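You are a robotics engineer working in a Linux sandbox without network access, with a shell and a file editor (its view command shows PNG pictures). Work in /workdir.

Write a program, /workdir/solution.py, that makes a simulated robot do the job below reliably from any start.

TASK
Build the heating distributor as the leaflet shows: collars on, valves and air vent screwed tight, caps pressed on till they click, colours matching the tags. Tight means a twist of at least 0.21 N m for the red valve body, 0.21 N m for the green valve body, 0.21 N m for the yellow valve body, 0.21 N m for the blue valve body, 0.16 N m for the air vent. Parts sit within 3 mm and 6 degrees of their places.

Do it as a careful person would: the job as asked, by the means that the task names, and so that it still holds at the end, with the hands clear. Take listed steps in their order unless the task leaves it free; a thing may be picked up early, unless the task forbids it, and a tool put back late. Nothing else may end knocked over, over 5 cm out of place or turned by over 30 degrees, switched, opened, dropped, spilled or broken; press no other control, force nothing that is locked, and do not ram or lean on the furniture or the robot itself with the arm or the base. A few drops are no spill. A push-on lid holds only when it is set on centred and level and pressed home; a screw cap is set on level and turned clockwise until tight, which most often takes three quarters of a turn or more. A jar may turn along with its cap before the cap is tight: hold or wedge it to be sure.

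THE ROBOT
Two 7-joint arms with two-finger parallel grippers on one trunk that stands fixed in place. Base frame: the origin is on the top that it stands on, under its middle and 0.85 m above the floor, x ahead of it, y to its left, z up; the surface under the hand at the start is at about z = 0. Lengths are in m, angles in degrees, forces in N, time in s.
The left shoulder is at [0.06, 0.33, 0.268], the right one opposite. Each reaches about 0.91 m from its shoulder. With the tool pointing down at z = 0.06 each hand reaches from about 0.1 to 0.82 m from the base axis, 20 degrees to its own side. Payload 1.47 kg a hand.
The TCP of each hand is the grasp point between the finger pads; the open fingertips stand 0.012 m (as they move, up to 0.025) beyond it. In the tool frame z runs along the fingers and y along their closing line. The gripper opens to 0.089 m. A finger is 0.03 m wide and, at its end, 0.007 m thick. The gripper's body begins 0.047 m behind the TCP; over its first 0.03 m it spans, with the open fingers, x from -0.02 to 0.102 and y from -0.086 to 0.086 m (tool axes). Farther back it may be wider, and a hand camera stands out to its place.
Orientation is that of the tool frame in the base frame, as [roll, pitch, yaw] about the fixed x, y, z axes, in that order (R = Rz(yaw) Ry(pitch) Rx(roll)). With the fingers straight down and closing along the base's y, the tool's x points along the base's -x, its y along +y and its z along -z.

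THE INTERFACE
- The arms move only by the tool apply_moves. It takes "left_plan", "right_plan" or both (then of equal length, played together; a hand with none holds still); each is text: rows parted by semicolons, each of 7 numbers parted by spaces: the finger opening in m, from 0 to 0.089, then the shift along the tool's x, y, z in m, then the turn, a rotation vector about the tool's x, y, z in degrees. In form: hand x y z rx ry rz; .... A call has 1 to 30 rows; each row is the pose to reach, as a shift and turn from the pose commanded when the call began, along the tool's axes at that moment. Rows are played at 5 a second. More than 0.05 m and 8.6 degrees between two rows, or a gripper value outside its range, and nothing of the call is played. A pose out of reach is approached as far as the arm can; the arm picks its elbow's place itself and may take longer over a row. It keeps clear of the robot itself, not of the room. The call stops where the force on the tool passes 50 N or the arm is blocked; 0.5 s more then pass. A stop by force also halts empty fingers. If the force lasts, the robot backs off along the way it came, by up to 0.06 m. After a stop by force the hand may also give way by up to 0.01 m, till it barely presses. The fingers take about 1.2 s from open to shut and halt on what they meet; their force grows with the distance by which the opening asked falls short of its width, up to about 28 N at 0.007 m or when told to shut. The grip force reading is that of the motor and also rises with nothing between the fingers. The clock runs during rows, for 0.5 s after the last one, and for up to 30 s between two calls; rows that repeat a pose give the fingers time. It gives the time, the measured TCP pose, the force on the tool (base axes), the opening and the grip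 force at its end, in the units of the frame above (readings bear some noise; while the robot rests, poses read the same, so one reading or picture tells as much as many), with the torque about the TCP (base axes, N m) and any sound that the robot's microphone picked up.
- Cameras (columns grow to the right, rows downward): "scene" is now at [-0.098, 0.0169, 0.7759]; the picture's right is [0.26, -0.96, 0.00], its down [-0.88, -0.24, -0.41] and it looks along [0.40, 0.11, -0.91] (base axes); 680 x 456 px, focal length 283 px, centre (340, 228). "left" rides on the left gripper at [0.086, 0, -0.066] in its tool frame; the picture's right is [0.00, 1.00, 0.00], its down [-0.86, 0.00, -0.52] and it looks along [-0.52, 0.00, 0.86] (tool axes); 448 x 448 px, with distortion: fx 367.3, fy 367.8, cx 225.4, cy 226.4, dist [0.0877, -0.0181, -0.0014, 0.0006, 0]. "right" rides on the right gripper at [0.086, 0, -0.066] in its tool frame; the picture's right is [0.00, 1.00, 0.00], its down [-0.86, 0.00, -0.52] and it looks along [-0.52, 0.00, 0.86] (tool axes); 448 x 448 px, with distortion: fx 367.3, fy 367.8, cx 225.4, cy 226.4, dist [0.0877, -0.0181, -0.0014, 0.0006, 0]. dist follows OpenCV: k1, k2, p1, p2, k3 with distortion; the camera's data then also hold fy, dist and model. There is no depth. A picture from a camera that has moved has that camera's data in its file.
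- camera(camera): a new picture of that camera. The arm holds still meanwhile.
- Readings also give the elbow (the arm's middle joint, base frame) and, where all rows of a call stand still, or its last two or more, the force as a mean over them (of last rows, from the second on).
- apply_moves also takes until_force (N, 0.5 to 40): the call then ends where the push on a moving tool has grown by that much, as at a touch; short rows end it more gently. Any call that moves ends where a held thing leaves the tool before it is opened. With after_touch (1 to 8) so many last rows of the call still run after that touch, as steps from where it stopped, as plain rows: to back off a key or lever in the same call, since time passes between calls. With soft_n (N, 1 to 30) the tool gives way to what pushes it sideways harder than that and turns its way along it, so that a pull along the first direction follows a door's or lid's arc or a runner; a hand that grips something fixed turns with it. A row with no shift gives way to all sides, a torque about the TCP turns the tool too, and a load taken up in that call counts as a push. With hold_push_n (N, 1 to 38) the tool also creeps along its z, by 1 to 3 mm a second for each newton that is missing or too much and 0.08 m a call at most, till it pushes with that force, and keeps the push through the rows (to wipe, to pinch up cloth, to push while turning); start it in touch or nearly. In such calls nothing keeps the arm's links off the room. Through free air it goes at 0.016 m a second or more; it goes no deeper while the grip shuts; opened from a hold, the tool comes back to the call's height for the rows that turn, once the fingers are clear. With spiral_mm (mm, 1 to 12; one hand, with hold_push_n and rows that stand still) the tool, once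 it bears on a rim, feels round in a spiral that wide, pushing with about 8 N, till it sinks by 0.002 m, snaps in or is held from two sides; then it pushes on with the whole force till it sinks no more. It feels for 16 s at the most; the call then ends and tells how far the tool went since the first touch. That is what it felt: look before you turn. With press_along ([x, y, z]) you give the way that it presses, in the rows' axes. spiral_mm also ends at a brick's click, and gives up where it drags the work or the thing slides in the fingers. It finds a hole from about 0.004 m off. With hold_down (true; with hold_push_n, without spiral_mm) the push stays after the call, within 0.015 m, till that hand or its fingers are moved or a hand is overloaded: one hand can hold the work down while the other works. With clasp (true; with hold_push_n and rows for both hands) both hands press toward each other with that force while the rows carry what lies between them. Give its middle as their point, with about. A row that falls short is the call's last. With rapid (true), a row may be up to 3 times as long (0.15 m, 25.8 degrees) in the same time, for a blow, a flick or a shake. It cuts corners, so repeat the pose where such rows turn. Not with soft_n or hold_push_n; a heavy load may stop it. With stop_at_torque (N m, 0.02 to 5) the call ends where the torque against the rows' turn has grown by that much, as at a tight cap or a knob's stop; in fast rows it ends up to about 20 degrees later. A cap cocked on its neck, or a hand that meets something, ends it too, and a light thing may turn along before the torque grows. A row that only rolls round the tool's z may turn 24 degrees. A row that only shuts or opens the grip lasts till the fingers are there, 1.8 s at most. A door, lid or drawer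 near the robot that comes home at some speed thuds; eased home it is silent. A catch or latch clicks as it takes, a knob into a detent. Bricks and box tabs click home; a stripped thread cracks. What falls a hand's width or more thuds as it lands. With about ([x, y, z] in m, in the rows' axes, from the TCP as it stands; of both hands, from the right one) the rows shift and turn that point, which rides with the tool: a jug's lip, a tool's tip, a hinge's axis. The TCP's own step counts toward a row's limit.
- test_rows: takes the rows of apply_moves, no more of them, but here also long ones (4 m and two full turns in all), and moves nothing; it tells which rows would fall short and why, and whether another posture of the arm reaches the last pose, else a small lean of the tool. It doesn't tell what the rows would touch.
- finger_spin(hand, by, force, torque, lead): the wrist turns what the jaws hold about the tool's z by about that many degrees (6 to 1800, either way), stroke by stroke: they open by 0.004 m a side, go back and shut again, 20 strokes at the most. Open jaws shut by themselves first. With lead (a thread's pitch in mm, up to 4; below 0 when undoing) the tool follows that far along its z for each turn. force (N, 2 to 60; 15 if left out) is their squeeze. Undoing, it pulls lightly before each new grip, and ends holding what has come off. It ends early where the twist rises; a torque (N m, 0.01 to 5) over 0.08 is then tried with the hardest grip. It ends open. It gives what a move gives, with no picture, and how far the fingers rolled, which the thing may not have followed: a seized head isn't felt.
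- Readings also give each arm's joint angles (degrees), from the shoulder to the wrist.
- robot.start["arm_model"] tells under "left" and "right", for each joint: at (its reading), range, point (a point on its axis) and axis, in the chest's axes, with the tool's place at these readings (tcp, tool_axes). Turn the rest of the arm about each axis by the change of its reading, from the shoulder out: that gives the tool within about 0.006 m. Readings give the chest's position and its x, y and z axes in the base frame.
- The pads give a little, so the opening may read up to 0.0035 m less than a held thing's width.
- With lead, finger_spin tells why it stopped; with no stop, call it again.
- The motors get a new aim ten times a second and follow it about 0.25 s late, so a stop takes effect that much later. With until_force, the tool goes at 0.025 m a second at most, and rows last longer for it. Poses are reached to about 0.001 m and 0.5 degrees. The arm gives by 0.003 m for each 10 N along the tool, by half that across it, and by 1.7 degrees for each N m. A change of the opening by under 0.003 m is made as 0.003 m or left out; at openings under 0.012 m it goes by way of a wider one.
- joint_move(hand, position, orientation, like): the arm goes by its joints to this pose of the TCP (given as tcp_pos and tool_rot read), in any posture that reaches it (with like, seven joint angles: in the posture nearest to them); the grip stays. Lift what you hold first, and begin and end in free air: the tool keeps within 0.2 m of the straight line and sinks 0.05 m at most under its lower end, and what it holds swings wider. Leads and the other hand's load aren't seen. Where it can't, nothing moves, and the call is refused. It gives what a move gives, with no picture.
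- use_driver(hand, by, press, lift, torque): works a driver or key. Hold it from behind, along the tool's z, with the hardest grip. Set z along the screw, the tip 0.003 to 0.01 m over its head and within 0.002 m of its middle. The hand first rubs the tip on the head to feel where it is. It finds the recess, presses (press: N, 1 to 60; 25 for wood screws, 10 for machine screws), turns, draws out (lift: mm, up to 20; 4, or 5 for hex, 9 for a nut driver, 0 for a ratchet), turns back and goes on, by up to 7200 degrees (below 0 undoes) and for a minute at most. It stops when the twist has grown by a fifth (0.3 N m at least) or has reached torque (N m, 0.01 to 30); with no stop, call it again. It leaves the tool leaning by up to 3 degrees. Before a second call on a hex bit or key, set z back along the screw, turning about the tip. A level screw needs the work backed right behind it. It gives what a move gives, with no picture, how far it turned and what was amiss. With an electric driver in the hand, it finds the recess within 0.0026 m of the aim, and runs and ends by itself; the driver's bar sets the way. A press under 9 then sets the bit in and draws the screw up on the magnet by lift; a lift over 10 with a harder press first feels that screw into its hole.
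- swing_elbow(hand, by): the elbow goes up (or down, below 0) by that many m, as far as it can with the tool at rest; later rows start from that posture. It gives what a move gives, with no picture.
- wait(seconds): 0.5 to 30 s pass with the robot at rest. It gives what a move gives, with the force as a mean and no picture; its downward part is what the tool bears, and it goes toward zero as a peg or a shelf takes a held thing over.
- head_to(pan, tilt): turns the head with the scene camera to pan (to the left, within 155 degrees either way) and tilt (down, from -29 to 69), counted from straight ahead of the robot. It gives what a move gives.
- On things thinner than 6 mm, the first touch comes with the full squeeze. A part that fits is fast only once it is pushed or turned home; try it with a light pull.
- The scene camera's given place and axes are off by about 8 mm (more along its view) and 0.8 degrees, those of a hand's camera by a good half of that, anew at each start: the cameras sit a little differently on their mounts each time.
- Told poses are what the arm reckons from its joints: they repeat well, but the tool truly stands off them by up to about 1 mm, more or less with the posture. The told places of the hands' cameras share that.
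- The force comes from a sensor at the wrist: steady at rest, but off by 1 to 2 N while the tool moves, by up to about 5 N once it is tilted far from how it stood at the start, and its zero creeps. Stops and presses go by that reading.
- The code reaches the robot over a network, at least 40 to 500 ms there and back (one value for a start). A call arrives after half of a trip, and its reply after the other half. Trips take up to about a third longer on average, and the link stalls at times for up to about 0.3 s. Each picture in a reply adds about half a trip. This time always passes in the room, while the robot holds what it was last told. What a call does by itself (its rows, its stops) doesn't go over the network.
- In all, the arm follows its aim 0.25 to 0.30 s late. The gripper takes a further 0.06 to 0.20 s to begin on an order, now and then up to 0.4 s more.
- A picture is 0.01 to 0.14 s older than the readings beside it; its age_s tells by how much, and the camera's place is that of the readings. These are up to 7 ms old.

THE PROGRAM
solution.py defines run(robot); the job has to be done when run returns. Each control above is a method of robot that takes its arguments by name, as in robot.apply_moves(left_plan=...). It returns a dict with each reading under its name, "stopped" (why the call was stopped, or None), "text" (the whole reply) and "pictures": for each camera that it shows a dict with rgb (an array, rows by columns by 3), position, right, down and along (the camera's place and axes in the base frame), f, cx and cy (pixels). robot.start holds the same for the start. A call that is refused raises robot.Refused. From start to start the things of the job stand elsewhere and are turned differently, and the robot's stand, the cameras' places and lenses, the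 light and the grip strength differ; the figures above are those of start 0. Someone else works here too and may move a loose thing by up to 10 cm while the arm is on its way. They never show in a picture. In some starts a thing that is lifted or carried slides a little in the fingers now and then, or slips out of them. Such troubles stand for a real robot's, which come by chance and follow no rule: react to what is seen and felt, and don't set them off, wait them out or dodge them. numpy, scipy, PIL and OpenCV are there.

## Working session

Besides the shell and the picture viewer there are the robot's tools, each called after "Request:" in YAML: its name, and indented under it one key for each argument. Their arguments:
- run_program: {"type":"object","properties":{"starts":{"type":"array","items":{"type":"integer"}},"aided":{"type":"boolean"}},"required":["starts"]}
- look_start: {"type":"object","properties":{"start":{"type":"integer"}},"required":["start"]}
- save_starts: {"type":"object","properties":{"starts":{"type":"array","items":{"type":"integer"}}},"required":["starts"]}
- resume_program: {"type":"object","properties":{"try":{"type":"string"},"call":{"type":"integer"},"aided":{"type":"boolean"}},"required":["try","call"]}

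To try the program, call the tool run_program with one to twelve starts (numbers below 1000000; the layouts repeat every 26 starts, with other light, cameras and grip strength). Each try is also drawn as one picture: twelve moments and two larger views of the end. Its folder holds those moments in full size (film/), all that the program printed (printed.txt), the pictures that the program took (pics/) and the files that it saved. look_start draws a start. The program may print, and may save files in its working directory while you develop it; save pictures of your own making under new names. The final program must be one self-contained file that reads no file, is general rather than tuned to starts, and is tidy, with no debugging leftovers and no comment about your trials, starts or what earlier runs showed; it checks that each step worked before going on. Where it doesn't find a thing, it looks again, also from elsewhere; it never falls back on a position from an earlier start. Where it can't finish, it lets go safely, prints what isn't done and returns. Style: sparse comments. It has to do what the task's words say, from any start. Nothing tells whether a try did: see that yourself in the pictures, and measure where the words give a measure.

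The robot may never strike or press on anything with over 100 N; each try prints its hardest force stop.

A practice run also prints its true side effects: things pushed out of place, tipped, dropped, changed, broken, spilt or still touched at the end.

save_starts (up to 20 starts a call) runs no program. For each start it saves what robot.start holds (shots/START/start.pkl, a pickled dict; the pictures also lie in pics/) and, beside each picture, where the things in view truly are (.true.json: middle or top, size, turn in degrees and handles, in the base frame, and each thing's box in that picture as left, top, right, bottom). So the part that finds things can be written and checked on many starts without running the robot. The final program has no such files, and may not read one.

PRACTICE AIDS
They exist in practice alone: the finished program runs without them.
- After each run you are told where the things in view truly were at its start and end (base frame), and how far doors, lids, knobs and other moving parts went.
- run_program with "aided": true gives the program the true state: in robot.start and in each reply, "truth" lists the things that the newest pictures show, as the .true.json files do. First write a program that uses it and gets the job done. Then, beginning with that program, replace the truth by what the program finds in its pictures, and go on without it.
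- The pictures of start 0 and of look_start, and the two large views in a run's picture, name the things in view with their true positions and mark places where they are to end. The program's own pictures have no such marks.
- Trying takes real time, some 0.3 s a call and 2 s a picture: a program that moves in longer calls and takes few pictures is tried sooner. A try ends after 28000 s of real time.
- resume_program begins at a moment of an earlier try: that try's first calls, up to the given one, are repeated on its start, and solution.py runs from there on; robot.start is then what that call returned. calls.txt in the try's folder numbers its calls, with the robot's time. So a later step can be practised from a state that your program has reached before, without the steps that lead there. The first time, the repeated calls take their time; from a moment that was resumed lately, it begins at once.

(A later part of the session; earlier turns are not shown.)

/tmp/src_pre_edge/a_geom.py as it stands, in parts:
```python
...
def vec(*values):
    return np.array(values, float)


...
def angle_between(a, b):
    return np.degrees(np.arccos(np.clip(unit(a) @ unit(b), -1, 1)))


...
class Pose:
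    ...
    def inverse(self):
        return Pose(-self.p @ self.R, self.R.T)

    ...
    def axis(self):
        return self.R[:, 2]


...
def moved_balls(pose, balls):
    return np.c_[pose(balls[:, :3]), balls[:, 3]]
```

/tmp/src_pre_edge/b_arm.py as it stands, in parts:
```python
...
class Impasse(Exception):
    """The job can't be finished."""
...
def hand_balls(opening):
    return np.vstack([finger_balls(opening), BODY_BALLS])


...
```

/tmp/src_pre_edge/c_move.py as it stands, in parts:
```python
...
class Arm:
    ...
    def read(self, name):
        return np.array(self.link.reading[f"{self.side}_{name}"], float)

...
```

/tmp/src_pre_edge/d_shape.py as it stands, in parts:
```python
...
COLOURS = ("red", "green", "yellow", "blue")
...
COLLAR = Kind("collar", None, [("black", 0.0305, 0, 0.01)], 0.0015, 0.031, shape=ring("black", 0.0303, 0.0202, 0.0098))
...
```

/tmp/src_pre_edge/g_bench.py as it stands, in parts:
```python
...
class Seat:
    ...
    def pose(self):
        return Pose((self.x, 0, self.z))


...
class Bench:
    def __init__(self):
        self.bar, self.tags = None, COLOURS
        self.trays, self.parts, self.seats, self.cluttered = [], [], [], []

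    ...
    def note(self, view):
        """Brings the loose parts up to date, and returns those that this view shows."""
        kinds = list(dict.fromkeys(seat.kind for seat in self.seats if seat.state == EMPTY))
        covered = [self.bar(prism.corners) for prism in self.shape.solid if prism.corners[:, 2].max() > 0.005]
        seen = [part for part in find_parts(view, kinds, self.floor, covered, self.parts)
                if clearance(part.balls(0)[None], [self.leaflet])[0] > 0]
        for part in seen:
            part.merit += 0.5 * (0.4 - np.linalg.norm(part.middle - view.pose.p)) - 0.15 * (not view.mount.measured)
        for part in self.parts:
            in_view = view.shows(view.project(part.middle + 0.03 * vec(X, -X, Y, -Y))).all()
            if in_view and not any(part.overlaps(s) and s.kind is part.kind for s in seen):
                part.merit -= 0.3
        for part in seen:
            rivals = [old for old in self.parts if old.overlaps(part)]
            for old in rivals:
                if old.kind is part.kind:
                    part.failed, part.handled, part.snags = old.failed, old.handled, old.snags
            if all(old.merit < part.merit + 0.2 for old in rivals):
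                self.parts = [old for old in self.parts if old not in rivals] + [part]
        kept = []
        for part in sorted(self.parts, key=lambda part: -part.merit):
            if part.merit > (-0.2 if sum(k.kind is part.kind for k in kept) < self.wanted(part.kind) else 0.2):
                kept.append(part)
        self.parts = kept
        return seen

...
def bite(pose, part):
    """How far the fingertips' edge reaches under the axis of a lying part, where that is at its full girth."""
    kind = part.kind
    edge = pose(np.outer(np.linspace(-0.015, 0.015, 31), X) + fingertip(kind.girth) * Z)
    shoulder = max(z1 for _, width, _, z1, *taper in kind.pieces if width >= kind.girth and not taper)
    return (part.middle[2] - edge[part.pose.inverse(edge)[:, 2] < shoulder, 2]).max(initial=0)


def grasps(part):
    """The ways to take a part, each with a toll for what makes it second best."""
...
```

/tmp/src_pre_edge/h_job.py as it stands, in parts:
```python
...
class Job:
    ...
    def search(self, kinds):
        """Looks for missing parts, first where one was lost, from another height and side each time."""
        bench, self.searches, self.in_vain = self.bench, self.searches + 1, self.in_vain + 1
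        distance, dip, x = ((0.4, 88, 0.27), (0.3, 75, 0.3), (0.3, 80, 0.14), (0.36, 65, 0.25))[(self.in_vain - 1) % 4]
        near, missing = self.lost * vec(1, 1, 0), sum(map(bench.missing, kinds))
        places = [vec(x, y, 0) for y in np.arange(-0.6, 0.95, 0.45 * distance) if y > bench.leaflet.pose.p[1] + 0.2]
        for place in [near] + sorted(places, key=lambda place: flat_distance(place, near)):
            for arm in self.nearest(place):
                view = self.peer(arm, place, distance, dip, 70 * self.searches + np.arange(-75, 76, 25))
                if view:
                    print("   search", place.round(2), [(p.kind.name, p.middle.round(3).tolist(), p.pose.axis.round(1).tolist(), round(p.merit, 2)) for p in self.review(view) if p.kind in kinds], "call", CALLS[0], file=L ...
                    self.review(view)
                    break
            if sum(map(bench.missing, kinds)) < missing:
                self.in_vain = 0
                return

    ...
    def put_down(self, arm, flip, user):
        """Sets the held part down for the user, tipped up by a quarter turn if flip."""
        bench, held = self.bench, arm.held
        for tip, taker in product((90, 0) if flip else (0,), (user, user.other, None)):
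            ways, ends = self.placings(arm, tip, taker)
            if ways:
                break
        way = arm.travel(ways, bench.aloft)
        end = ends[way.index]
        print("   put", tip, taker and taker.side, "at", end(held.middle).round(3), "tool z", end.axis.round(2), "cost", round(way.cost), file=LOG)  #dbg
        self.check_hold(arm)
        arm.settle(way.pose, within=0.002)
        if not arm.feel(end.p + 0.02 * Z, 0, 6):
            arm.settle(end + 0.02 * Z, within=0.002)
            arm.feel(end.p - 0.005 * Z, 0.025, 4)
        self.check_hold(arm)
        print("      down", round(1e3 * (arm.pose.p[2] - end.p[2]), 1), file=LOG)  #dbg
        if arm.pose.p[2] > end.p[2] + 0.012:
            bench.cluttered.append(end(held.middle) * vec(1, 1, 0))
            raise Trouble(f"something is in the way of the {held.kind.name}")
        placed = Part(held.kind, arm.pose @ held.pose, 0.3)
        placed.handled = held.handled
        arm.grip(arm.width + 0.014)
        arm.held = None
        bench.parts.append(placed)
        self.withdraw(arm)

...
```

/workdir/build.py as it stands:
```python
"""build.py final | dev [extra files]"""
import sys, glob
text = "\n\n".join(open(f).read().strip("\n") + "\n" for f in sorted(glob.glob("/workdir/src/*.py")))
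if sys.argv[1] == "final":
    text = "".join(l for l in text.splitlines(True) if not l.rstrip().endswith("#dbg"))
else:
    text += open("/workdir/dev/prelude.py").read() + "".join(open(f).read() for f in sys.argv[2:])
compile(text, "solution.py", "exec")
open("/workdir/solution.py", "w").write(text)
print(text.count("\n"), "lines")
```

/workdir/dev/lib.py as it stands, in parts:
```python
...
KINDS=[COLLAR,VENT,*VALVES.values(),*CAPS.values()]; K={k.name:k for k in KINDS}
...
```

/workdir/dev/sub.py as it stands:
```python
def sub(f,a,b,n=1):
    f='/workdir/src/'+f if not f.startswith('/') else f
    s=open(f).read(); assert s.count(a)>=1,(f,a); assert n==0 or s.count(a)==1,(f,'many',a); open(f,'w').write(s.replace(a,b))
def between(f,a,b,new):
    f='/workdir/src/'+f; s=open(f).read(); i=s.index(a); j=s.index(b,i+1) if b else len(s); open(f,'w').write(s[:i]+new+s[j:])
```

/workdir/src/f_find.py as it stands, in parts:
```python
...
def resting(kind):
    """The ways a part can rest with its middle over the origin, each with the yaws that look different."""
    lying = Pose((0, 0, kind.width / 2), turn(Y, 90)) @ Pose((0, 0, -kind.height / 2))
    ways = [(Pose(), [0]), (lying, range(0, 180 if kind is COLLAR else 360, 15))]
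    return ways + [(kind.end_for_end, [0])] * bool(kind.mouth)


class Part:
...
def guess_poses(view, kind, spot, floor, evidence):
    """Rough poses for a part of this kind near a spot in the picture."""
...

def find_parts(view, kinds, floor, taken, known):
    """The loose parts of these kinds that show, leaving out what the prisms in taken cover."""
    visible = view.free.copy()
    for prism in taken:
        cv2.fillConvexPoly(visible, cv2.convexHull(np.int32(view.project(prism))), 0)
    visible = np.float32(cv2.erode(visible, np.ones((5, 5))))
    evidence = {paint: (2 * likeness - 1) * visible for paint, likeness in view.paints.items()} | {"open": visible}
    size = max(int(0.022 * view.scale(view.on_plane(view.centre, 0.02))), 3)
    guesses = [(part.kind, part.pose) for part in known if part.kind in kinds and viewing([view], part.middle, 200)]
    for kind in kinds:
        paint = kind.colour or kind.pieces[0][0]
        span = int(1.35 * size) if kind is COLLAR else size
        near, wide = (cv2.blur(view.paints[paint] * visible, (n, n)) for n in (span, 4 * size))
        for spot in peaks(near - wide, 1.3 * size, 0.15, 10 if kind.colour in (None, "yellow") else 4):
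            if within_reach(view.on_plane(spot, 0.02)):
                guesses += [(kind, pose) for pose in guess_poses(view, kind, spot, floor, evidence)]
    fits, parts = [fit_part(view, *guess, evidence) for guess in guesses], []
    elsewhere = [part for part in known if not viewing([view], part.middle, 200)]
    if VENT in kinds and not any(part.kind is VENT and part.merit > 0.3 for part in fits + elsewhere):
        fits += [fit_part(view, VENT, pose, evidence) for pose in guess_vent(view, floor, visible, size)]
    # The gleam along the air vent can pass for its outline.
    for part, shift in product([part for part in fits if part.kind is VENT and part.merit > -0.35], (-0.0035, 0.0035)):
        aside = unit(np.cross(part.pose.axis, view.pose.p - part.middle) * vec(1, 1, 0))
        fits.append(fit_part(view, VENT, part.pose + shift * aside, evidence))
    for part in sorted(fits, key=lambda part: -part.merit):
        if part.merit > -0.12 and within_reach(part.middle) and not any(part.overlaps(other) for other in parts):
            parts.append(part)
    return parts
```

```bash
cd /workdir && export OMP_NUM_THREADS=1 OPENBLAS_NUM_THREADS=1 && python3 - <<'E'
exec(open('/workdir/dev/sub.py').read())
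sub('f_find.py','''def find_parts(view, kinds, floor, taken, known):
    """The loose parts of these kinds that show, leaving out what the prisms in taken cover."""
''','''def find_parts(view, kinds, floor, taken, known, on_edge=False):
    """The loose parts of these kinds that show, leaving out what the prisms in taken cover.

    Collars are taken to lie flat unless on_edge."""
''')
sub('f_find.py','''                guesses += [(kind, pose) for pose in guess_poses(view, kind, spot, floor, evidence)]
''','''                guesses += [(kind, pose) for pose in guess_poses(view, kind, spot, floor, evidence)
                            if on_edge or kind is not COLLAR or pose.axis[2] > 0.5]
''')
sub('g_bench.py','''        self.bar, self.tags = None, COLOURS
''','''        self.bar, self.tags, self.on_edge = None, COLOURS, False
''')
sub('g_bench.py','''covered, self.parts)
''','''covered, self.parts, self.on_edge)
''')
sub('g_bench.py','''if width >= kind.girth and not taper)''','''if width > kind.girth - 0.001 and not taper)''')
sub('h_job.py','''        near, missing = self.lost * vec(1, 1, 0), sum(map(bench.missing, kinds))
''','''        near, missing = self.lost * vec(1, 1, 0), sum(map(bench.missing, kinds))
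        bench.on_edge |= self.in_vain > 1
''')
E
cat > /tmp/e5.py <<'E'
exec(open('/workdir/dev/lib.py').read())
for k in KINDS: print(k.name, max(z1 for _, width, _, z1, *taper in k.pieces if width > k.girth-0.001 and not taper), [z1 for _, width, _, z1, *taper in k.pieces if width >= k.girth and not taper])
p=Part(COLLAR,Pose((0.25,0,0))@resting(COLLAR)[1][0])
G=list(grasps(p)); print(len(G))
for g in sorted(G,key=lambda g:g.toll)[:14]:
    # how far the fingers stand beyond the collar's foot
    b=moved_balls(g.pose,hand_balls(0.03)); z=p.pose.inverse(b[:,:3])[:,2]-b[:,3]
    print(round(g.toll),g.flips,g.width,round(angle_between(g.pose.axis,-Z)),round(bite(g.pose,p)*1e3,1),'beyond foot',round(-z.min()*1e3,1), 'big',round(z[b[:,3]>0.01].min()*1e3,1))
E
python3 /tmp/e5.py; grep -n "DROP" runs/040_start91904/log.txt runs/040_start413523/log.txt; grep -n "TROUBLE" runs/040_start91904/log.txt runs/040_start413523/log.txt | head
```

```text
collar 0.01 []
air vent 0.046 [0.046]
red valve 0.0333 [0.0333]
green valve 0.0333 [0.0333]
yellow valve 0.0333 [0.0333]
blue valve 0.0333 [0.0333]
red cap 0.0233 [0.0233]
green cap 0.0233 [0.0233]
yellow cap 0.0233 [0.0233]
blue cap 0.0233 [0.0233]
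131
9 True 0.031 35 6.4 beyond foot 4.8 big 15.9
33 True 0.031 35 1.8 beyond foot -1.2 big 21.9
110 False 0.031 0 13.3 beyond foot 109.3 big -109.3
110 False 0.031 0 13.3 beyond foot 60.3 big -60.3
119 False 0.031 0 13.3 beyond foot 115.3 big -115.3
119 False 0.031 0 13.3 beyond foot 66.3 big -66.3
119 False 0.031 0 13.3 beyond foot 103.3 big -103.3
119 False 0.031 0 13.3 beyond foot 54.3 big -54.3
125 False 0.031 15 11.4 beyond foot 81.2 big -81.2
125 False 0.031 15 13.2 beyond foot 130.5 big -130.5
125 False 0.031 15 13.2 beyond foot 94.1 big -94.1
125 False 0.031 15 11.4 beyond foot 32.1 big -32.1
128 False 0.031 0 13.3 beyond foot 97.3 big -97.3
128 False 0.031 0 13.3 beyond foot 48.3 big -48.3
runs/040_start91904/log.txt:21:DROP collar off [-40. -33.   0.] call 88
runs/040_start413523/log.txt:21:DROP collar off [-43.  14.   0.] call 69
runs/040_start91904/log.txt:22:TROUBLE the collar slipped out of the fingers call 90
runs/040_start91904/log.txt:31:TROUBLE the collar is not home call 98
runs/040_start91904/log.txt:58:TROUBLE the collar was not gripped call 160
runs/040_start91904/log.txt:61:TROUBLE the collar is not where it was call 165
runs/040_start91904/log.txt:73:TROUBLE the collar is not where it was call 185
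runs/040_start413523/log.txt:22:TROUBLE the collar slipped out of the fingers call 71
runs/040_start413523/log.txt:31:TROUBLE the collar is not home call 79
```

```bash
cd /workdir && sed -n 18,34p runs/040_start91904/log.txt | cut -c1-200; cat > /tmp/xstop.py <<'E'

_adv = Job.advance
def _adv2(self, seats):
    if seats[0].kind is not COLLAR:
        raise Impasse("test ends after the collars")
    return _adv(self, seats)
Job.advance = _adv2
_n = [0]
def STOP_AT_TROUBLE(t):
    _n[0] += 1
    return _n[0] > 12
E
python3 dev/mkresume.py 040_start91904 98 /tmp/xstop.py
```

```text
   lift 0.2
   held collar [(0.73, [0.2, 0.7, -0.0, -0.4, 0.0]), (0.73, [0.1, 0.7, 0.1, -1.0, 0.0])] 
   bar [0.86 0.62 0.59] moved [-0.  0.]
DROP collar off [-40. -33.   0.] call 88
TROUBLE the collar slipped out of the fingers call 90
t 184.4 call 91 [2, 1, 0, 0, 0, 0, 0, 0, 0, 0, 0, 0, 0]
   bar [0.81 0.63 0.52] moved [-0.2  0.2]
   bar [0.81 0.64 0.52] moved [0.  0.1]
   inspect collar edge 0.67 paint 0.0 dz -3.0
   bar [0.79 0.53 0.45] moved [ 0.2 -0. ]
   inspect collar edge 0.58 paint 0.0 dz -1.0
   bar [0.72 0.39 0.48] moved [ 0.1 -0.4]
   inspect collar edge 0.49 paint 0.0 dz -0.8
TROUBLE the collar is not home call 98
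t 195.1 call 98 [2, 0, 0, 0, 0, 0, 0, 0, 0, 0, 0, 0, 0]
   bar [0.78 0.38 0.5 ] moved [ 0.  -0.7]
   search [ 0.22 -0.07  0.  ] [] call 105
2161 lines
```

Request:
resume_program:
  try: "040_start91904"
  call: 98

```text
start 91904: the program ran to its end; ended at 581 s after 172 calls; force stops 0; side effects: none; picture: runs/041_start91904/film.png
truly, at the start (base frame, m): distributor bar middle [0.238, -0.153, 0.044], turned -101.0 degrees; seal collar middle [0.224, 0.303, 0.009], turned 82.0 degrees; seal collar middle [0.277, 0.254, 0.009], turned 132.0 degrees; seal collar middle [0.224, 0.173, 0.009], turned 124.0 degrees; seal collar middle [0.247, 0.105, 0.009], turned -91.0 degrees; red valve body middle [0.305, 0.154, 0.018], turned 56.0 degrees; green valve body middle [0.337, 0.324, 0.018], turned 78.0 degrees; green valve cap middle [0.341, -0.377, 0.017], turned -124.0 degrees; yellow valve body middle [0.353, 0.123, 0.018], turned 57.0 degrees; yellow valve cap middle [0.268, -0.558, 0.017], turned -105.0 degrees; blue valve body middle [0.36, 0.227, 0.018], turned -3.0 degrees; blue valve cap middle [0.319, -0.451, 0.017], turned -82.0 degrees; air vent middle [0.34, -0.526, 0.019], turned 170.0 degrees; noodle pot middle [0.58, -0.135, 0.151], turned -90.0 degrees; rice cooker cook button middle [0.49, 0.179, 0.075], slid to -0.0 (shut 0.0, open 0.003); camping stove knob middle [0.435, -0.32, 0.05], turned to 0.0 degrees (shut 0.0, open 150.0)
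truly, at the end (base frame, m): distributor bar middle [0.238, -0.153, 0.044], turned -101.0 degrees; seal collar middle [0.234, -0.173, 0.071], turned 176.0 degrees; seal collar middle [0.257, -0.06, 0.071], turned 152.0 degrees; seal collar middle [0.245, -0.117, 0.071], turned -157.0 degrees; seal collar middle [0.224, -0.23, 0.071], turned 123.0 degrees; red valve body middle [0.305, 0.154, 0.018], turned 56.0 degrees; red valve cap middle [0.215, -0.467, 0.017], turned -173.0 degrees; green valve body middle [0.337, 0.324, 0.018], turned 78.0 degrees; green valve cap middle [0.341, -0.377, 0.017], turned -124.0 degrees; yellow valve body middle [0.353, 0.123, 0.018], turned 57.0 degrees; yellow valve cap middle [0.268, -0.558, 0.017], turned -105.0 degrees; blue valve body middle [0.361, 0.227, 0.018], turned -3.0 degrees; blue valve cap middle [0.319, -0.451, 0.017], turned -82.0 degrees; air vent middle [0.34, -0.526, 0.019], turned 170.0 degrees; small blue tray middle [0.286, -0.49, 0.006], turned -93.0 degrees; kitchen scale tare button middle [0.454, -0.54, 0.019], slid to -0.0 (shut 0.0, open 0.002)
truly, parts that move: rice cooker cook button slides from 0 (shut) to 3 (open) mm: -0 at the start, -0 to -0 on the way, -0 at the end; camping stove knob turns from 0 (shut) to 150 (open) degrees: 0 at the start, 0 to 0 on the way, 0 at the end; lid lock handle turns from 0 (shut) to 90 (open) degrees: 0 at the start, 0 to 0 on the way, 0 at the end; rice cooker lid turns from 0 (shut) to 92 (open) degrees: -0 at the start, -0 to -0 on the way, -0 at the end; kitchen scale tare button slides from 0 (shut) to 2 (open) mm: -0 at the start, -0 to -0 on the way, -0 at the end; rice cooker cancel button slides from 0 (shut) to 3 (open) mm: -0 at the start, -0 to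 -0 on the way, -0 at the end; canister lever turns from 0 (shut) to 45 (open) degrees: 0 at the start, 0 to 0 on the way, 0 at the end; canister cover turns from 0 (shut) to 88 (open) degrees: -0 at the start, -0 to -0 on the way, -0 at the end
the collar was not gripped; trying again
the collar is not where it was; trying again
the collar is not where it was; trying again
test ends after the collars
Not done: red valve, green valve, yellow valve, blue valve, air vent, red cap, green cap, yellow cap, blue cap
```

```bash
cd /workdir && grep -v "^   bar" runs/041_start91904/log.txt | cut -c1-210
```

```text
t 195.3 call 0 [2, 0, 0, 0, 0, 0, 0, 0, 0, 0, 0, 0, 0]
   search [ 0.24 -0.15  0.  ] [] call 5
   search [ 0.27 -0.24  0.  ] [] call 7
   search [ 0.27 -0.06  0.  ] [] call 9
   search [ 0.27 -0.42  0.  ] [] call 12
   search [0.27 0.12 0.  ] [('collar', [0.224, 0.174, 0.009], [0.0, 0.0, 1.0], 0.55)] call 15
   search [ 0.27 -0.6   0.  ] [] call 18
   search [0.27 0.3  0.  ] [('collar', [0.223, 0.175, 0.009], [0.0, 0.0, 1.0], 0.54), ('collar', [0.224, 0.305, 0.009], [0.0, 0.0, 1.0], 0.44)] call 21
   search [0.27 0.48 0.  ] [('collar', [0.223, 0.305, 0.009], [0.0, 0.0, 1.0], 0.51)] call 23
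   search [0.27 0.66 0.  ] [] call 25
   search [0.27 0.84 0.  ] [] call 31
t 267.7 call 31 [2, 0, 0, 0, 0, 0, 0, 0, 0, 0, 0, 0, 0]
   hover collar [(0.73, [-0.2, -1.2, 0.0])]
   grasp l l collar [0.2231 0.1736 0.009 ] [0. 0. 1.] toll 10 room 7.0 open 0.045 tilt 0 False
   lift -0.1
   held collar [(0.71, [-1.3, 0.6, -0.2, -0.4, -0.0]), (0.72, [-1.4, 0.6, -0.1, -1.2, -0.0])] 
   set_on collar x -0.037 aim [0. 0.] at [ 0.1 -0.4 66. ] touched True stud [ 0.2443 -0.1162  0.    ]
   inspect collar edge 0.76 paint 1.0 dz -0.1
t 314.0 call 52 [2, 2, 0, 0, 0, 0, 0, 0, 0, 0, 0, 0, 0]
   hover collar [(0.63, [0.1, -0.5, 0.0])]
   grasp l l collar [0.2233 0.3034 0.009 ] [0. 0. 1.] toll 36 room 5.4 open 0.045 tilt 12 False
TROUBLE the collar was not gripped call 59
t 340.5 call 62 [2, 2, 0, 0, 0, 0, 0, 0, 0, 0, 0, 0, 0]
   hover collar []
TROUBLE the collar is not where it was call 64
t 342.4 call 64 [2, 2, 0, 0, 0, 0, 0, 0, 0, 0, 0, 0, 0]
   hover collar [(0.61, [0.1, -0.4, 0.0])]
   grasp l l collar [0.2296 0.2331 0.009 ] [0. 0. 1.] toll 30 room 7.0 open 0.045 tilt 12 False
   lift 0.0
   held collar [(0.93, [1.3, -0.9, 0.2, 0.2, 0.0]), (0.94, [-0.2, -0.9, 1.9, -0.4, 0.0])] 
   set_on collar x 0.021 aim [0. 0.] at [-0.1  0.  65.4] touched True stud [ 0.2331 -0.1728  0.    ]
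   inspect collar edge 0.82 paint 1.0 dz -0.2
t 383.3 call 81 [2, 2, 2, 0, 0, 0, 0, 0, 0, 0, 0, 0, 0]
   hover collar []
TROUBLE the collar is not where it was call 88
t 402.9 call 89 [2, 2, 2, 0, 0, 0, 0, 0, 0, 0, 0, 0, 0]
   search [0.22 0.3  0.  ] [] call 91
   search [0.3  0.35 0.  ] [] call 93
   search [0.3  0.21 0.  ] [] call 95
   search [0.3  0.48 0.  ] [] call 97
   search [0.3  0.08 0.  ] [('collar', [0.251, 0.046, 0.015], [-1.0, 0.3, 0.0], 0.93)] call 99
t 424.5 call 99 [2, 2, 2, 0, 0, 0, 0, 0, 0, 0, 0, 0, 0]
   hover collar [(0.72, [-0.8, 0.2, -0.0])]
   grasp l l collar [0.2507 0.0459 0.0152] [ 0.96 -0.27 -0.  ] toll 241 room 2.0 open 0.014 tilt 25 False
   lift -0.1
   put 0 left at [0.27  0.213 0.019] tool z [-0.41 -0.1  -0.91] cost 22
      down -0.1
t 465.6 call 113 [2, 2, 2, 0, 0, 0, 0, 0, 0, 0, 0, 0, 0]
   hover collar [(0.5, [-2.3, 0.0, 0.0])]
   grasp l l collar [0.2681 0.2128 0.0192] [ 0.24 -0.97 -0.  ] toll 9 room 7.0 open 0.045 tilt 35 True
   lift 0.0
   put 90 left at [0.27  0.213 0.009] tool z [-0.09 -0.82 -0.57] cost 115
      down 3.7
t 514.6 call 135 [2, 2, 2, 0, 0, 0, 0, 0, 0, 0, 0, 0, 0]
   hover collar [(0.57, [-2.1, 0.6, -0.0])]
   grasp l l collar [0.2679 0.2139 0.0127] [ 0. -0.  1.] toll 0 room 7.0 open 0.045 tilt 0 False
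   lift 0.3
   held collar [(0.67, [0.5, 1.0, 0.4, 0.7, 0.0]), (0.69, [-0.9, 0.9, 2.1, 1.3, -0.0])] 
   set_on collar x 0.079 aim [0. 0.] at [ 0.8 -0.1 91.3] touched True stud [ 0.2219 -0.2297  0.    ]
   set_on collar x 0.079 aim [-0.8  0. ] at [-0.6 -0.2 91.3] touched True stud [ 0.2219 -0.2297  0.    ]
   set_on collar x 0.079 aim [-0.4  1.6] at [-0.7  0.7 91.3] touched True stud [ 0.2219 -0.2297  0.    ]
   set_on collar x 0.079 aim [ 0. -2.] at [ 0.2 -3.1 69.3] touched True stud [ 0.2219 -0.2297  0.    ]
   inspect collar edge 0.77 paint 0.95 dz 1.0
t 569.6 call 166 [2, 2, 2, 2, 0, 0, 0, 0, 0, 0, 0, 0, 0]
```

```bash
cd /workdir && python3 - <<'E'
exec(open('/workdir/dev/sub.py').read())
sub('h_job.py','placed = Part(held.kind, arm.pose @ held.pose, 0.3)','placed = Part(held.kind, end @ held.pose, 0.3)')
E
python3 dev/mkresume.py 040_start413523 79 /tmp/xstop.py
```

```text
2161 lines
```

Request:
resume_program:
  try: "040_start413523"
  call: 79

```text
start 413523: the program ran to its end; ended at 541 s after 171 calls; force stops 0; side effects: none; picture: runs/042_start413523/film.png
truly, at the start (base frame, m): distributor bar middle [0.211, 0.107, 0.044], turned -177.0 degrees; seal collar middle [0.258, 0.607, 0.009], turned -56.0 degrees; seal collar middle [0.269, 0.528, 0.009], turned 127.0 degrees; seal collar middle [0.214, 0.495, 0.009], turned -155.0 degrees; red valve body middle [0.356, 0.46, 0.018], turned 37.0 degrees; red valve cap middle [0.227, -0.257, 0.017], turned 73.0 degrees; green valve body middle [0.273, 0.466, 0.018], turned 169.0 degrees; green valve cap middle [0.308, -0.232, 0.017], turned 14.0 degrees; yellow valve body middle [0.348, 0.386, 0.018], turned -81.0 degrees; yellow valve cap middle [0.227, -0.117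, 0.017], turned 139.0 degrees; blue valve body middle [0.317, 0.606, 0.018], turned 143.0 degrees; blue valve cap middle [0.337, -0.097, 0.017], turned -152.0 degrees; air vent middle [0.208, -0.171, 0.019], turned -24.0 degrees; canister lever middle [0.429, 0.037, 0.062], turned to 0.0 degrees (shut 0.0, open 45.0); noodle pot middle [0.58, 0.165, 0.151], turned -90.0 degrees; canister cover middle [0.598, -0.02, 0.083], turned to -0.0 degrees (shut 0.0, open 88.0)
truly, at the end (base frame, m): distributor bar middle [0.211, 0.107, 0.044], turned -177.0 degrees; seal collar middle [0.306, 0.111, 0.071], turned 141.0 degrees; seal collar middle [0.132, 0.102, 0.071], turned 79.0 degrees; seal collar middle [0.248, 0.108, 0.071], turned -167.0 degrees; seal collar middle [0.19, 0.105, 0.071], turned -142.0 degrees; red valve body middle [0.356, 0.46, 0.018], turned 37.0 degrees; red valve cap middle [0.227, -0.257, 0.017], turned 73.0 degrees; green valve body middle [0.273, 0.466, 0.018], turned 169.0 degrees; green valve cap middle [0.308, -0.232, 0.017], turned 14.0 degrees; yellow valve body middle [0.348, 0.386, 0.018], turned -79.0 degrees; yellow valve cap middle [0.227, -0.117, 0.017], turned 139.0 degrees; blue valve body middle [0.317, 0.606, 0.018], turned 143.0 degrees; blue valve cap middle [0.328, -0.104, 0.017], turned -153.0 degrees; air vent middle [0.208, -0.171, 0.019], turned -17.0 degrees; leaflet middle [0.296, -0.582, 0.133], turned -90.0 degrees; rice cooker cancel button middle [0.49, 0.551, 0.075], slid to -0.0 (shut 0.0, open 0.003)
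truly, parts that move: canister lever turns from 0 (shut) to 45 (open) degrees: 0 at the start, 0 to 0 on the way, 0 at the end; canister cover turns from 0 (shut) to 88 (open) degrees: -0 at the start, -0 to -0 on the way, -0 at the end; rice cooker cancel button slides from 0 (shut) to 3 (open) mm: -0 at the start, -0 to -0 on the way, -0 at the end; rice cooker cook button slides from 0 (shut) to 3 (open) mm: -0 at the start, -0 to -0 on the way, -0 at the end; kitchen scale tare button slides from 0 (shut) to 2 (open) mm: -0 at the start, -0 to -0 on the way, -0 at the end; camping stove knob turns from 0 (shut) to 150 (open) degrees: 0 at the start, 0 to 0 on the way, 0 at the end; lid lock handle turns from 0 (shut) to 90 (open) degrees: 0 at the start, 0 to 0 on the way, 0 at the end; rice cooker lid turns from 0 (shut) to 92 (open) degrees: -0 at the start, -0 to -0 on the way, -0 at the end
the collar is not where it was; trying again
test ends after the collars
Not done: red valve, green valve, yellow valve, blue valve, air vent, red cap, green cap, yellow cap, blue cap
```

```bash
cd /workdir && grep -v "^   bar" runs/042_start413523/log.txt | cut -c1-210
```

```text
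t 167.1 call 0 [2, 0, 0, 0, 0, 0, 0, 0, 0, 0, 0, 0, 0]
   search [0.21 0.11 0.  ] [] call 2
   search [0.27 0.12 0.  ] [] call 4
   search [ 0.27 -0.06  0.  ] [] call 7
   search [0.27 0.3  0.  ] [('collar', [0.215, 0.423, 0.009], [0.0, 0.0, 1.0], 0.53), ('collar', [0.215, 0.494, 0.009], [0.0, 0.0, 1.0], 0.41)] call 10
   search [ 0.27 -0.24  0.  ] [] call 13
   search [0.27 0.48 0.  ] [('collar', [0.216, 0.494, 0.009], [0.0, 0.0, 1.0], 0.49), ('collar', [0.216, 0.425, 0.009], [0.0, 0.0, 1.0], 0.48)] call 16
   search [0.27 0.66 0.  ] [('collar', [0.214, 0.495, 0.009], [0.0, 0.0, 1.0], 0.51)] call 18
   search [0.27 0.84 0.  ] [] call 20
t 213.1 call 20 [2, 0, 0, 0, 0, 0, 0, 0, 0, 0, 0, 0, 0]
   hover collar [(0.62, [0.3, -1.0, 0.0])]
   grasp l l collar [0.2147 0.494  0.009 ] [0. 0. 1.] toll 25 room 5.8 open 0.045 tilt 0 False
   lift -0.1
   held collar [(0.78, [0.1, 0.9, 0.2, 0.3, -0.0]), (0.79, [-1.3, 0.9, 1.5, -0.1, -0.0])] 
   set_on collar x -0.037 aim [0. 0.] at [ 0.2 -0.2 65.8] touched True stud [0.248  0.1077 0.    ]
   inspect collar edge 0.74 paint 1.0 dz 0.2
t 255.2 call 40 [2, 2, 0, 0, 0, 0, 0, 0, 0, 0, 0, 0, 0]
   hover collar [(0.54, [-0.2, -0.4, -0.0])]
   grasp l l collar [0.2153 0.4238 0.009 ] [0. 0. 1.] toll 135 room 5.9 open 0.021 tilt 40 False
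   lift 0.0
   put 0 left at [0.295 0.529 0.009] tool z [-0.27  0.59 -0.76] cost 16
      down -0.2
t 299.3 call 58 [2, 2, 0, 0, 0, 0, 0, 0, 0, 0, 0, 0, 0]
   hover collar [(0.66, [0.2, -0.8, 0.0])]
   grasp l l collar [0.2952 0.5287 0.009 ] [0. 0. 1.] toll 0 room 7.0 open 0.045 tilt 0 False
   lift 0.1
   held collar [(0.8, [0.9, 0.9, 0.3, 0.3, -0.0]), (0.8, [0.5, 0.9, 0.7, 0.5, -0.0])] 
   set_on collar x 0.021 aim [0. 0.] at [ 0.7 -0.5 65.4] touched True stud [0.19   0.1044 0.    ]
   inspect collar edge 0.78 paint 1.0 dz 0.0
t 333.9 call 76 [2, 2, 2, 0, 0, 0, 0, 0, 0, 0, 0, 0, 0]
   search [0.3  0.53 0.  ] [] call 78
   search [0.3  0.48 0.  ] [] call 80
   search [0.3  0.62 0.  ] [] call 82
   search [0.3  0.35 0.  ] [] call 84
   search [0.3  0.75 0.  ] [] call 86
   search [0.3  0.21 0.  ] [] call 90
   search [0.3  0.89 0.  ] [] call 94
   search [0.3  0.08 0.  ] [('collar', [0.351, -0.083, 0.019], [-0.8, -0.6, -0.0], 0.26)] call 100
t 384.8 call 100 [2, 2, 2, 0, 0, 0, 0, 0, 0, 0, 0, 0, 0]
   hover collar []
TROUBLE the collar is not where it was call 102
t 389.6 call 102 [2, 2, 2, 0, 0, 0, 0, 0, 0, 0, 0, 0, 0]
   search [ 0.35 -0.08  0.  ] [('collar', [0.355, -0.083, 0.019], [0.7, 0.7, 0.0], 0.05)] call 111
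t 407.0 call 111 [2, 2, 2, 0, 0, 0, 0, 0, 0, 0, 0, 0, 0]
   hover collar [(0.3, [-2.5, -2.2, 0.0])]
   grasp l l collar [ 0.353  -0.0854  0.0192] [0.79 0.61 0.  ] toll 323 room 1.2 open 0.035 tilt 32 False
   lift 0.2
   put 0 left at [0.295 0.279 0.015] tool z [-0.06  0.41 -0.91] cost 41
      down 0.3
t 460.2 call 134 [2, 2, 2, 0, 0, 0, 0, 0, 0, 0, 0, 0, 0]
   hover collar [(0.21, [4.7, 0.8, 0.0])]
   grasp l l collar [0.2997 0.2803 0.0153] [-0.16  0.99  0.  ] toll 9 room 7.0 open 0.045 tilt 35 True
   lift 0.3
   put 90 left at [0.295 0.229 0.005] tool z [-0.15 -0.8  -0.57] cost 61
      down 5.0
t 504.5 call 150 [2, 2, 2, 0, 0, 0, 0, 0, 0, 0, 0, 0, 0]
   hover collar [(0.71, [2.2, -2.5, 0.0])]
   grasp l l collar [0.2972 0.227  0.005 ] [0. 0. 1.] toll 0 room 7.0 open 0.045 tilt 0 False
   lift 0.0
   held collar [(0.63, [-0.8, -0.5, -0.0, -0.0, -0.0]), (0.63, [-1.2, -0.5, 0.4, -0.3, -0.0])] 
   set_on collar x 0.079 aim [0. 0.] at [ 0.  -0.3 66.3] touched True stud [0.1316 0.1017 0.    ]
   inspect collar edge 0.73 paint 0.99 dz 0.3
t 538.7 call 170 [2, 2, 2, 2, 0, 0, 0, 0, 0, 0, 0, 0, 0]
```

```bash
cd /workdir && export OMP_NUM_THREADS=1 OPENBLAS_NUM_THREADS=1 && python3 build.py final && cp solution.py /tmp/final_3.py && rm -rf /tmp/src_final_3 && cp -r src /tmp/src_final_3 && awk 'length>120' solution.py | wc -l; grep -n -E "LOG|dbg|CALLS|STOP_AT|open\(|pickle|truth" solution.py; python3 -m pyflakes solution.py 2>&1 | head; (time python3 dev/t_empty.py) 2>&1 | tail -5; python3 - <<'E'
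import random,glob
used={int(d.split('start')[1]) for d in glob.glob('/workdir/runs/*_start*')}
r=random.SystemRandom(); s=[]
while len(s)<12:
    n=r.randrange(1000,1000000)
    if n not in used: s.append(n)
print(s,[n%26 for n in s])
E
```

```text
2080 lines
0
python3.13: No module named pyflakes
IndexError: list index out of range

real	0m0.430s
user	0m0.346s
sys	0m0.044s
[258986, 816167, 304975, 584386, 583450, 270712, 457004, 300070, 995258, 27541, 370248, 293854] [0, 1, 21, 10, 10, 0, 2, 4, 4, 7, 8, 2]
```

```bash
cd /workdir && export OMP_NUM_THREADS=1 OPENBLAS_NUM_THREADS=1 && cat dev/t_empty.py | head -20; python3 dev/t_empty.py 2>&1 | tail -6
```

```text
"""how does inspect judge places that are empty (mount views) and filled (verify views)?"""
exec(open('/workdir/dev/final_views.py').read())
import io,re
rows=[]
for run in sorted(os.path.basename(d) for d in glob.glob(f'/workdir/runs/{sys.argv[1]}_*')):
    V,M,b=calibrated(run,0.03)
    calls=[l.split() for l in open(f'/workdir/runs/{run}/calls.txt')]
    cams=[i for i,c in enumerate(calls) if c[3]=='camera']
    if len(cams)!=len(V): print(run,'mismatch',len(cams),len(V)); continue
    b.tags=read_tags(b.bar,V[:16])[0]; b.seats=leaflet_seats(b.tags)
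    for v,i in zip(V,cams):
        loc=b.bar.inverse(v.tool.p)
        if v.tool.p[2]>0.21 or v.tool.axis[2]>-0.85: continue
        todo=[s for s in b.seats if s.state==EMPTY]
        if not todo: break
        near=[s for s in todo if s.kind.sort==todo[0].kind.sort and np.hypot(loc[0]-s.x,loc[1])<0.016]
        if not near: continue
        seat=near[0]; filled=calls[i-1][3]=='apply_moves'
        if filled: seat.state=SET_ON; seat.z=seat.home
        LOG=open('/dev/null','w'); b.follow_bar(v); LOG=io.StringIO(); st=b.inspect(v,seat)
Traceback (most recent call last):
  File "/workdir/dev/t_empty.py", line 5, in <module>
    for run in sorted(os.path.basename(d) for d in glob.glob(f'/workdir/runs/{sys.argv[1]}_*')):
                                                                              ~~~~~~~~^^^
IndexError: list index out of range
```

Request:
run_program:
  starts: [258986,816167,304975,584386,583450,270712,457004,300070,995258,27541,370248,293854]

```text
start 258986: the program ran to its end; ended at 1259 s after 637 calls; force stops 0; side effects: none; picture: runs/043_start258986/film.png
truly, at the start (base frame, m): distributor bar middle [0.233, 0.108, 0.044], turned -160.0 degrees; seal collar middle [0.289, 0.531, 0.009], turned -1.0 degrees; seal collar middle [0.322, 0.443, 0.009], turned 179.0 degrees; seal collar middle [0.257, 0.365, 0.009], turned 5.0 degrees; red valve body middle [0.28, 0.473, 0.018], turned -5.0 degrees; red valve cap middle [0.34, -0.233, 0.017], turned 133.0 degrees; green valve body middle [0.292, 0.592, 0.018], turned 85.0 degrees; green valve cap middle [0.243, -0.149, 0.017], turned -142.0 degrees; yellow valve body middle [0.311, 0.389, 0.028], turned -91.0 degrees; yellow valve cap middle [0.351,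 -0.112, 0.017], turned 166.0 degrees; blue valve body middle [0.221, 0.457, 0.018], turned -180.0 degrees; blue valve cap middle [0.344, -0.331, 0.017], turned 173.0 degrees; air vent middle [0.305, -0.175, 0.019], turned 176.0 degrees; canister lever middle [0.429, 0.037, 0.062], turned to 0.0 degrees (shut 0.0, open 45.0); camping stove knob middle [0.435, -0.02, 0.05], turned to 0.0 degrees (shut 0.0, open 150.0); canister cover middle [0.598, -0.02, 0.083], turned to -0.0 degrees (shut 0.0, open 88.0)
truly, at the end (base frame, m): distributor bar middle [0.231, 0.109, 0.044], turned -160.0 degrees; seal collar middle [0.211, 0.102, 0.071], turned -97.0 degrees; seal collar middle [0.265, 0.122, 0.071], turned 65.0 degrees; seal collar middle [0.157, 0.083, 0.071], turned -4.0 degrees; red valve body middle [0.321, 0.141, 0.099], turned -119.0 degrees; red valve cap middle [0.321, 0.141, 0.123], turned 167.0 degrees; green valve body middle [0.266, 0.122, 0.099], turned -135.0 degrees; green valve cap middle [0.266, 0.122, 0.123], turned -124.0 degrees; yellow valve body middle [0.212, 0.102, 0.099], turned -122.0 degrees; yellow valve cap middle [0.212, 0.102, 0.123], turned -161.0 degrees; blue valve body middle [0.157, 0.083, 0.099], turned -178.0 degrees; blue valve cap middle [0.157, 0.083, 0.123], turned 43.0 degrees; air vent middle [0.108, 0.065, 0.094], turned -129.0 degrees; leaflet middle [0.281, -0.586, 0.133], turned -93.0 degrees; rice cooker cancel button middle [0.49, 0.551, 0.075], slid to -0.0 (shut 0.0, open 0.003); rice cooker cook button middle [0.49, 0.479, 0.075], slid to -0.0 (shut 0.0, open 0.003)
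truly, parts that move: canister lever turns from 0 (shut) to 45 (open) degrees: 0 at the start, 0 to 0 on the way, 0 at the end; camping stove knob turns from 0 (shut) to 150 (open) degrees: 0 at the start, 0 to 0 on the way, 0 at the end; canister cover turns from 0 (shut) to 88 (open) degrees: -0 at the start, -0 to -0 on the way, -0 at the end; kitchen scale tare button slides from 0 (shut) to 2 (open) mm: -0 at the start, -0 to -0 on the way, -0 at the end; rice cooker cancel button slides from 0 (shut) to 3 (open) mm: -0 at the start, -0 to -0 on the way, -0 at the end; rice cooker cook button slides from 0 (shut) to 3 (open) mm: -0 at the start, -0 to -0 on the way, -0 at the end
the collar was not gripped; trying again
the collar is not where it was; trying again
the collar is not where it was; trying again
The distributor is built.

start 816167: the program ran to its end; ended at 1130 s after 586 calls; force stops 0; side effects: none; picture: runs/043_start816167/film.png
truly, at the start (base frame, m): distributor bar middle [0.262, 0.067, 0.044], turned 48.0 degrees; seal collar middle [0.235, 0.526, 0.009], turned -73.0 degrees; seal collar middle [0.248, 0.449, 0.009], turned -77.0 degrees; seal collar middle [0.269, 0.347, 0.009], turned 73.0 degrees; seal collar middle [0.24, 0.299, 0.009], turned -91.0 degrees; red valve body middle [0.338, 0.393, 0.018], turned 68.0 degrees; red valve cap middle [0.223, -0.263, 0.017], turned 109.0 degrees; green valve body middle [0.323, 0.499, 0.028], turned -91.0 degrees; green valve cap middle [0.337, -0.334, 0.017], turned -151.0 degrees; yellow valve body middle [0.32, 0.298, 0.028], turned -91.0 degrees; yellow valve cap middle [0.287, -0.187, 0.017], turned 87.0 degrees; blue valve body middle [0.33,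 0.447, 0.018], turned 111.0 degrees; blue valve cap middle [0.29, -0.379, 0.017], turned -99.0 degrees; air vent middle [0.231, -0.175, 0.019], turned -4.0 degrees; canister lever middle [0.429, -0.063, 0.062], turned to 0.0 degrees (shut 0.0, open 45.0); camping stove knob middle [0.435, -0.12, 0.05], turned to 0.0 degrees (shut 0.0, open 150.0)
truly, at the end (base frame, m): distributor bar middle [0.262, 0.069, 0.044], turned 48.0 degrees; seal collar middle [0.198, -0.002, 0.071], turned -140.0 degrees; seal collar middle [0.237, 0.041, 0.071], turned 106.0 degrees; seal collar middle [0.276, 0.084, 0.071], turned -27.0 degrees; red valve body middle [0.198, -0.002, 0.099], turned 1.0 degrees; red valve cap middle [0.198, -0.002, 0.123], turned 68.0 degrees; green valve body middle [0.237, 0.041, 0.099], turned -163.0 degrees; green valve cap middle [0.237, 0.041, 0.123], turned -102.0 degrees; yellow valve body middle [0.276, 0.084, 0.099], turned -121.0 degrees; yellow valve cap middle [0.276, 0.084, 0.123], turned 75.0 degrees; blue valve body middle [0.315, 0.127, 0.099], turned 62.0 degrees; blue valve cap middle [0.315, 0.127, 0.123], turned -57.0 degrees; air vent middle [0.35, 0.166, 0.094], turned -63.0 degrees; leaflet middle [0.277, -0.678, 0.133], turned -90.0 degrees; rice cooker cancel button middle [0.49, 0.451, 0.075], slid to -0.0 (shut 0.0, open 0.003); noodle block middle [0.52, -0.53, 0.041], turned -80.0 degrees
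truly, parts that move: canister lever turns from 0 (shut) to 45 (open) degrees: 0 at the start, 0 to 0 on the way, 0 at the end; camping stove knob turns from 0 (shut) to 150 (open) degrees: 0 at the start, 0 to 0 on the way, 0 at the end; rice cooker cancel button slides from 0 (shut) to 3 (open) mm: -0 at the start, -0 to -0 on the way, -0 at the end; kitchen scale tare button slides from 0 (shut) to 2 (open) mm: -0 at the start, -0 to -0 on the way, -0 at the end; rice cooker cook button slides from 0 (shut) to 3 (open) mm: -0 at the start, -0 to -0 on the way, -0 at the end; lid lock handle turns from 0 (shut) to 90 (open) degrees: 0 at the start, 0 to 0 on the way, 0 at the end
the blue valve slipped out of the fingers; trying again
the air vent was not gripped; trying again
the air vent is not where it was; trying again
The distributor is built.

start 304975: the program ran to its end; ended at 1185 s after 618 calls; force stops 0; side effects: none; picture: runs/043_start304975/film.png
truly, at the start (base frame, m): distributor bar middle [0.277, -0.036, 0.044], turned 73.0 degrees; seal collar middle [0.223, 0.429, 0.009], turned -159.0 degrees; seal collar middle [0.262, 0.306, 0.009], turned 40.0 degrees; seal collar middle [0.214, 0.253, 0.009], turned -91.0 degrees; seal collar middle [0.267, 0.178, 0.009], turned -103.0 degrees; red valve body middle [0.322, 0.271, 0.028], turned -89.0 degrees; red valve cap middle [0.321, -0.372, 0.017], turned 175.0 degrees; green valve body middle [0.335, 0.4, 0.018], turned 0.0 degrees; green valve cap middle [0.259, -0.466, 0.017], turned -83.0 degrees; yellow valve body middle [0.323, 0.204, 0.028], turned -89.0 degrees; yellow valve cap middle [0.256, -0.405, 0.017], turned 153.0 degrees; blue valve body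 middle [0.341, 0.346, 0.018], turned 169.0 degrees; blue valve cap middle [0.312, -0.277, 0.017], turned 78.0 degrees; air vent middle [0.326, -0.45, 0.019], turned 158.0 degrees; camping stove knob middle [0.435, -0.22, 0.05], turned to 0.0 degrees (shut 0.0, open 150.0); canister lever middle [0.429, -0.163, 0.062], turned to 0.0 degrees (shut 0.0, open 45.0)
truly, at the end (base frame, m): distributor bar middle [0.277, -0.035, 0.044], turned 73.0 degrees; seal collar middle [0.283, -0.016, 0.071], turned 3.0 degrees; seal collar middle [0.301, 0.04, 0.071], turned -19.0 degrees; red valve body middle [0.249, -0.126, 0.099], turned -137.0 degrees; red valve cap middle [0.249, -0.126, 0.123], turned -155.0 degrees; green valve body middle [0.266, -0.071, 0.099], turned 12.0 degrees; green valve cap middle [0.266, -0.071, 0.123], turned -70.0 degrees; yellow valve body middle [0.284, -0.015, 0.099], turned -140.0 degrees; yellow valve cap middle [0.284, -0.015, 0.123], turned 151.0 degrees; blue valve body middle [0.301, 0.04, 0.099], turned -113.0 degrees; blue valve cap middle [0.301, 0.04, 0.123], turned 76.0 degrees; air vent middle [0.316, 0.09, 0.094], turned 33.0 degrees; leaflet middle [0.252, -0.788, 0.133], turned -89.0 degrees; noodle block middle [0.52, -0.63, 0.041], turned -80.0 degrees; noodle bowl middle [0.52, -0.63, 0.038], turned -161.0 degrees; small blue tray middle [0.284, -0.402, 0.006], turned -92.0 degrees
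truly, parts that move: camping stove knob turns from 0 (shut) to 150 (open) degrees: 0 at the start, 0 to 0 on the way, 0 at the end; canister lever turns from 0 (shut) to 45 (open) degrees: 0 at the start, 0 to 0 on the way, 0 at the end; kitchen scale tare button slides from 0 (shut) to 2 (open) mm: -0 at the start, -0 to -0 on the way, -0 at the end; rice cooker cook button slides from 0 (shut) to 3 (open) mm: -0 at the start, -0 to -0 on the way, -0 at the end; rice cooker cancel button slides from 0 (shut) to 3 (open) mm: -0 at the start, -0 to -0 on the way, -0 at the end; canister cover turns from 0 (shut) to 88 (open) degrees: -0 at the start, -0 to -0 on the way, -0 at the end; lid lock handle turns from 0 (shut) to 90 (open) degrees: 0 at the start, 0 to 0 on the way, 0 at the end
there is no room for the fingers at the collar; trying again
The distributor is built.

start 584386: the program ran to its end; ended at 1268 s after 620 calls; force stops 0; side effects: none; picture: runs/043_start584386/film.png
truly, at the start (base frame, m): distributor bar middle [0.235, 0.121, 0.044], turned 167.0 degrees; seal collar middle [0.214, 0.594, 0.009], turned -83.0 degrees; seal collar middle [0.222, 0.528, 0.009], turned -83.0 degrees; red valve body middle [0.34, 0.492, 0.018], turned 5.0 degrees; red valve cap middle [0.226, -0.211, 0.017], turned -36.0 degrees; green valve body middle [0.293, 0.604, 0.028], turned -83.0 degrees; green valve cap middle [0.306, -0.332, 0.017], turned -148.0 degrees; yellow valve body middle [0.287, 0.391, 0.018], turned -111.0 degrees; yellow valve cap middle [0.362, -0.112, 0.017], turned -177.0 degrees; blue valve body middle [0.272, 0.528, 0.018], turned 142.0 degrees; blue valve cap middle [0.355, -0.278, 0.017], turned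 101.0 degrees; air vent middle [0.276, -0.15, 0.019], turned 0.0 degrees; canister lever middle [0.429, 0.037, 0.062], turned to 0.0 degrees (shut 0.0, open 45.0); camping stove knob middle [0.435, -0.02, 0.05], turned to 0.0 degrees (shut 0.0, open 150.0); canister cover middle [0.598, -0.02, 0.083], turned to -0.0 degrees (shut 0.0, open 88.0); noodle pot middle [0.58, 0.165, 0.151], turned -90.0 degrees
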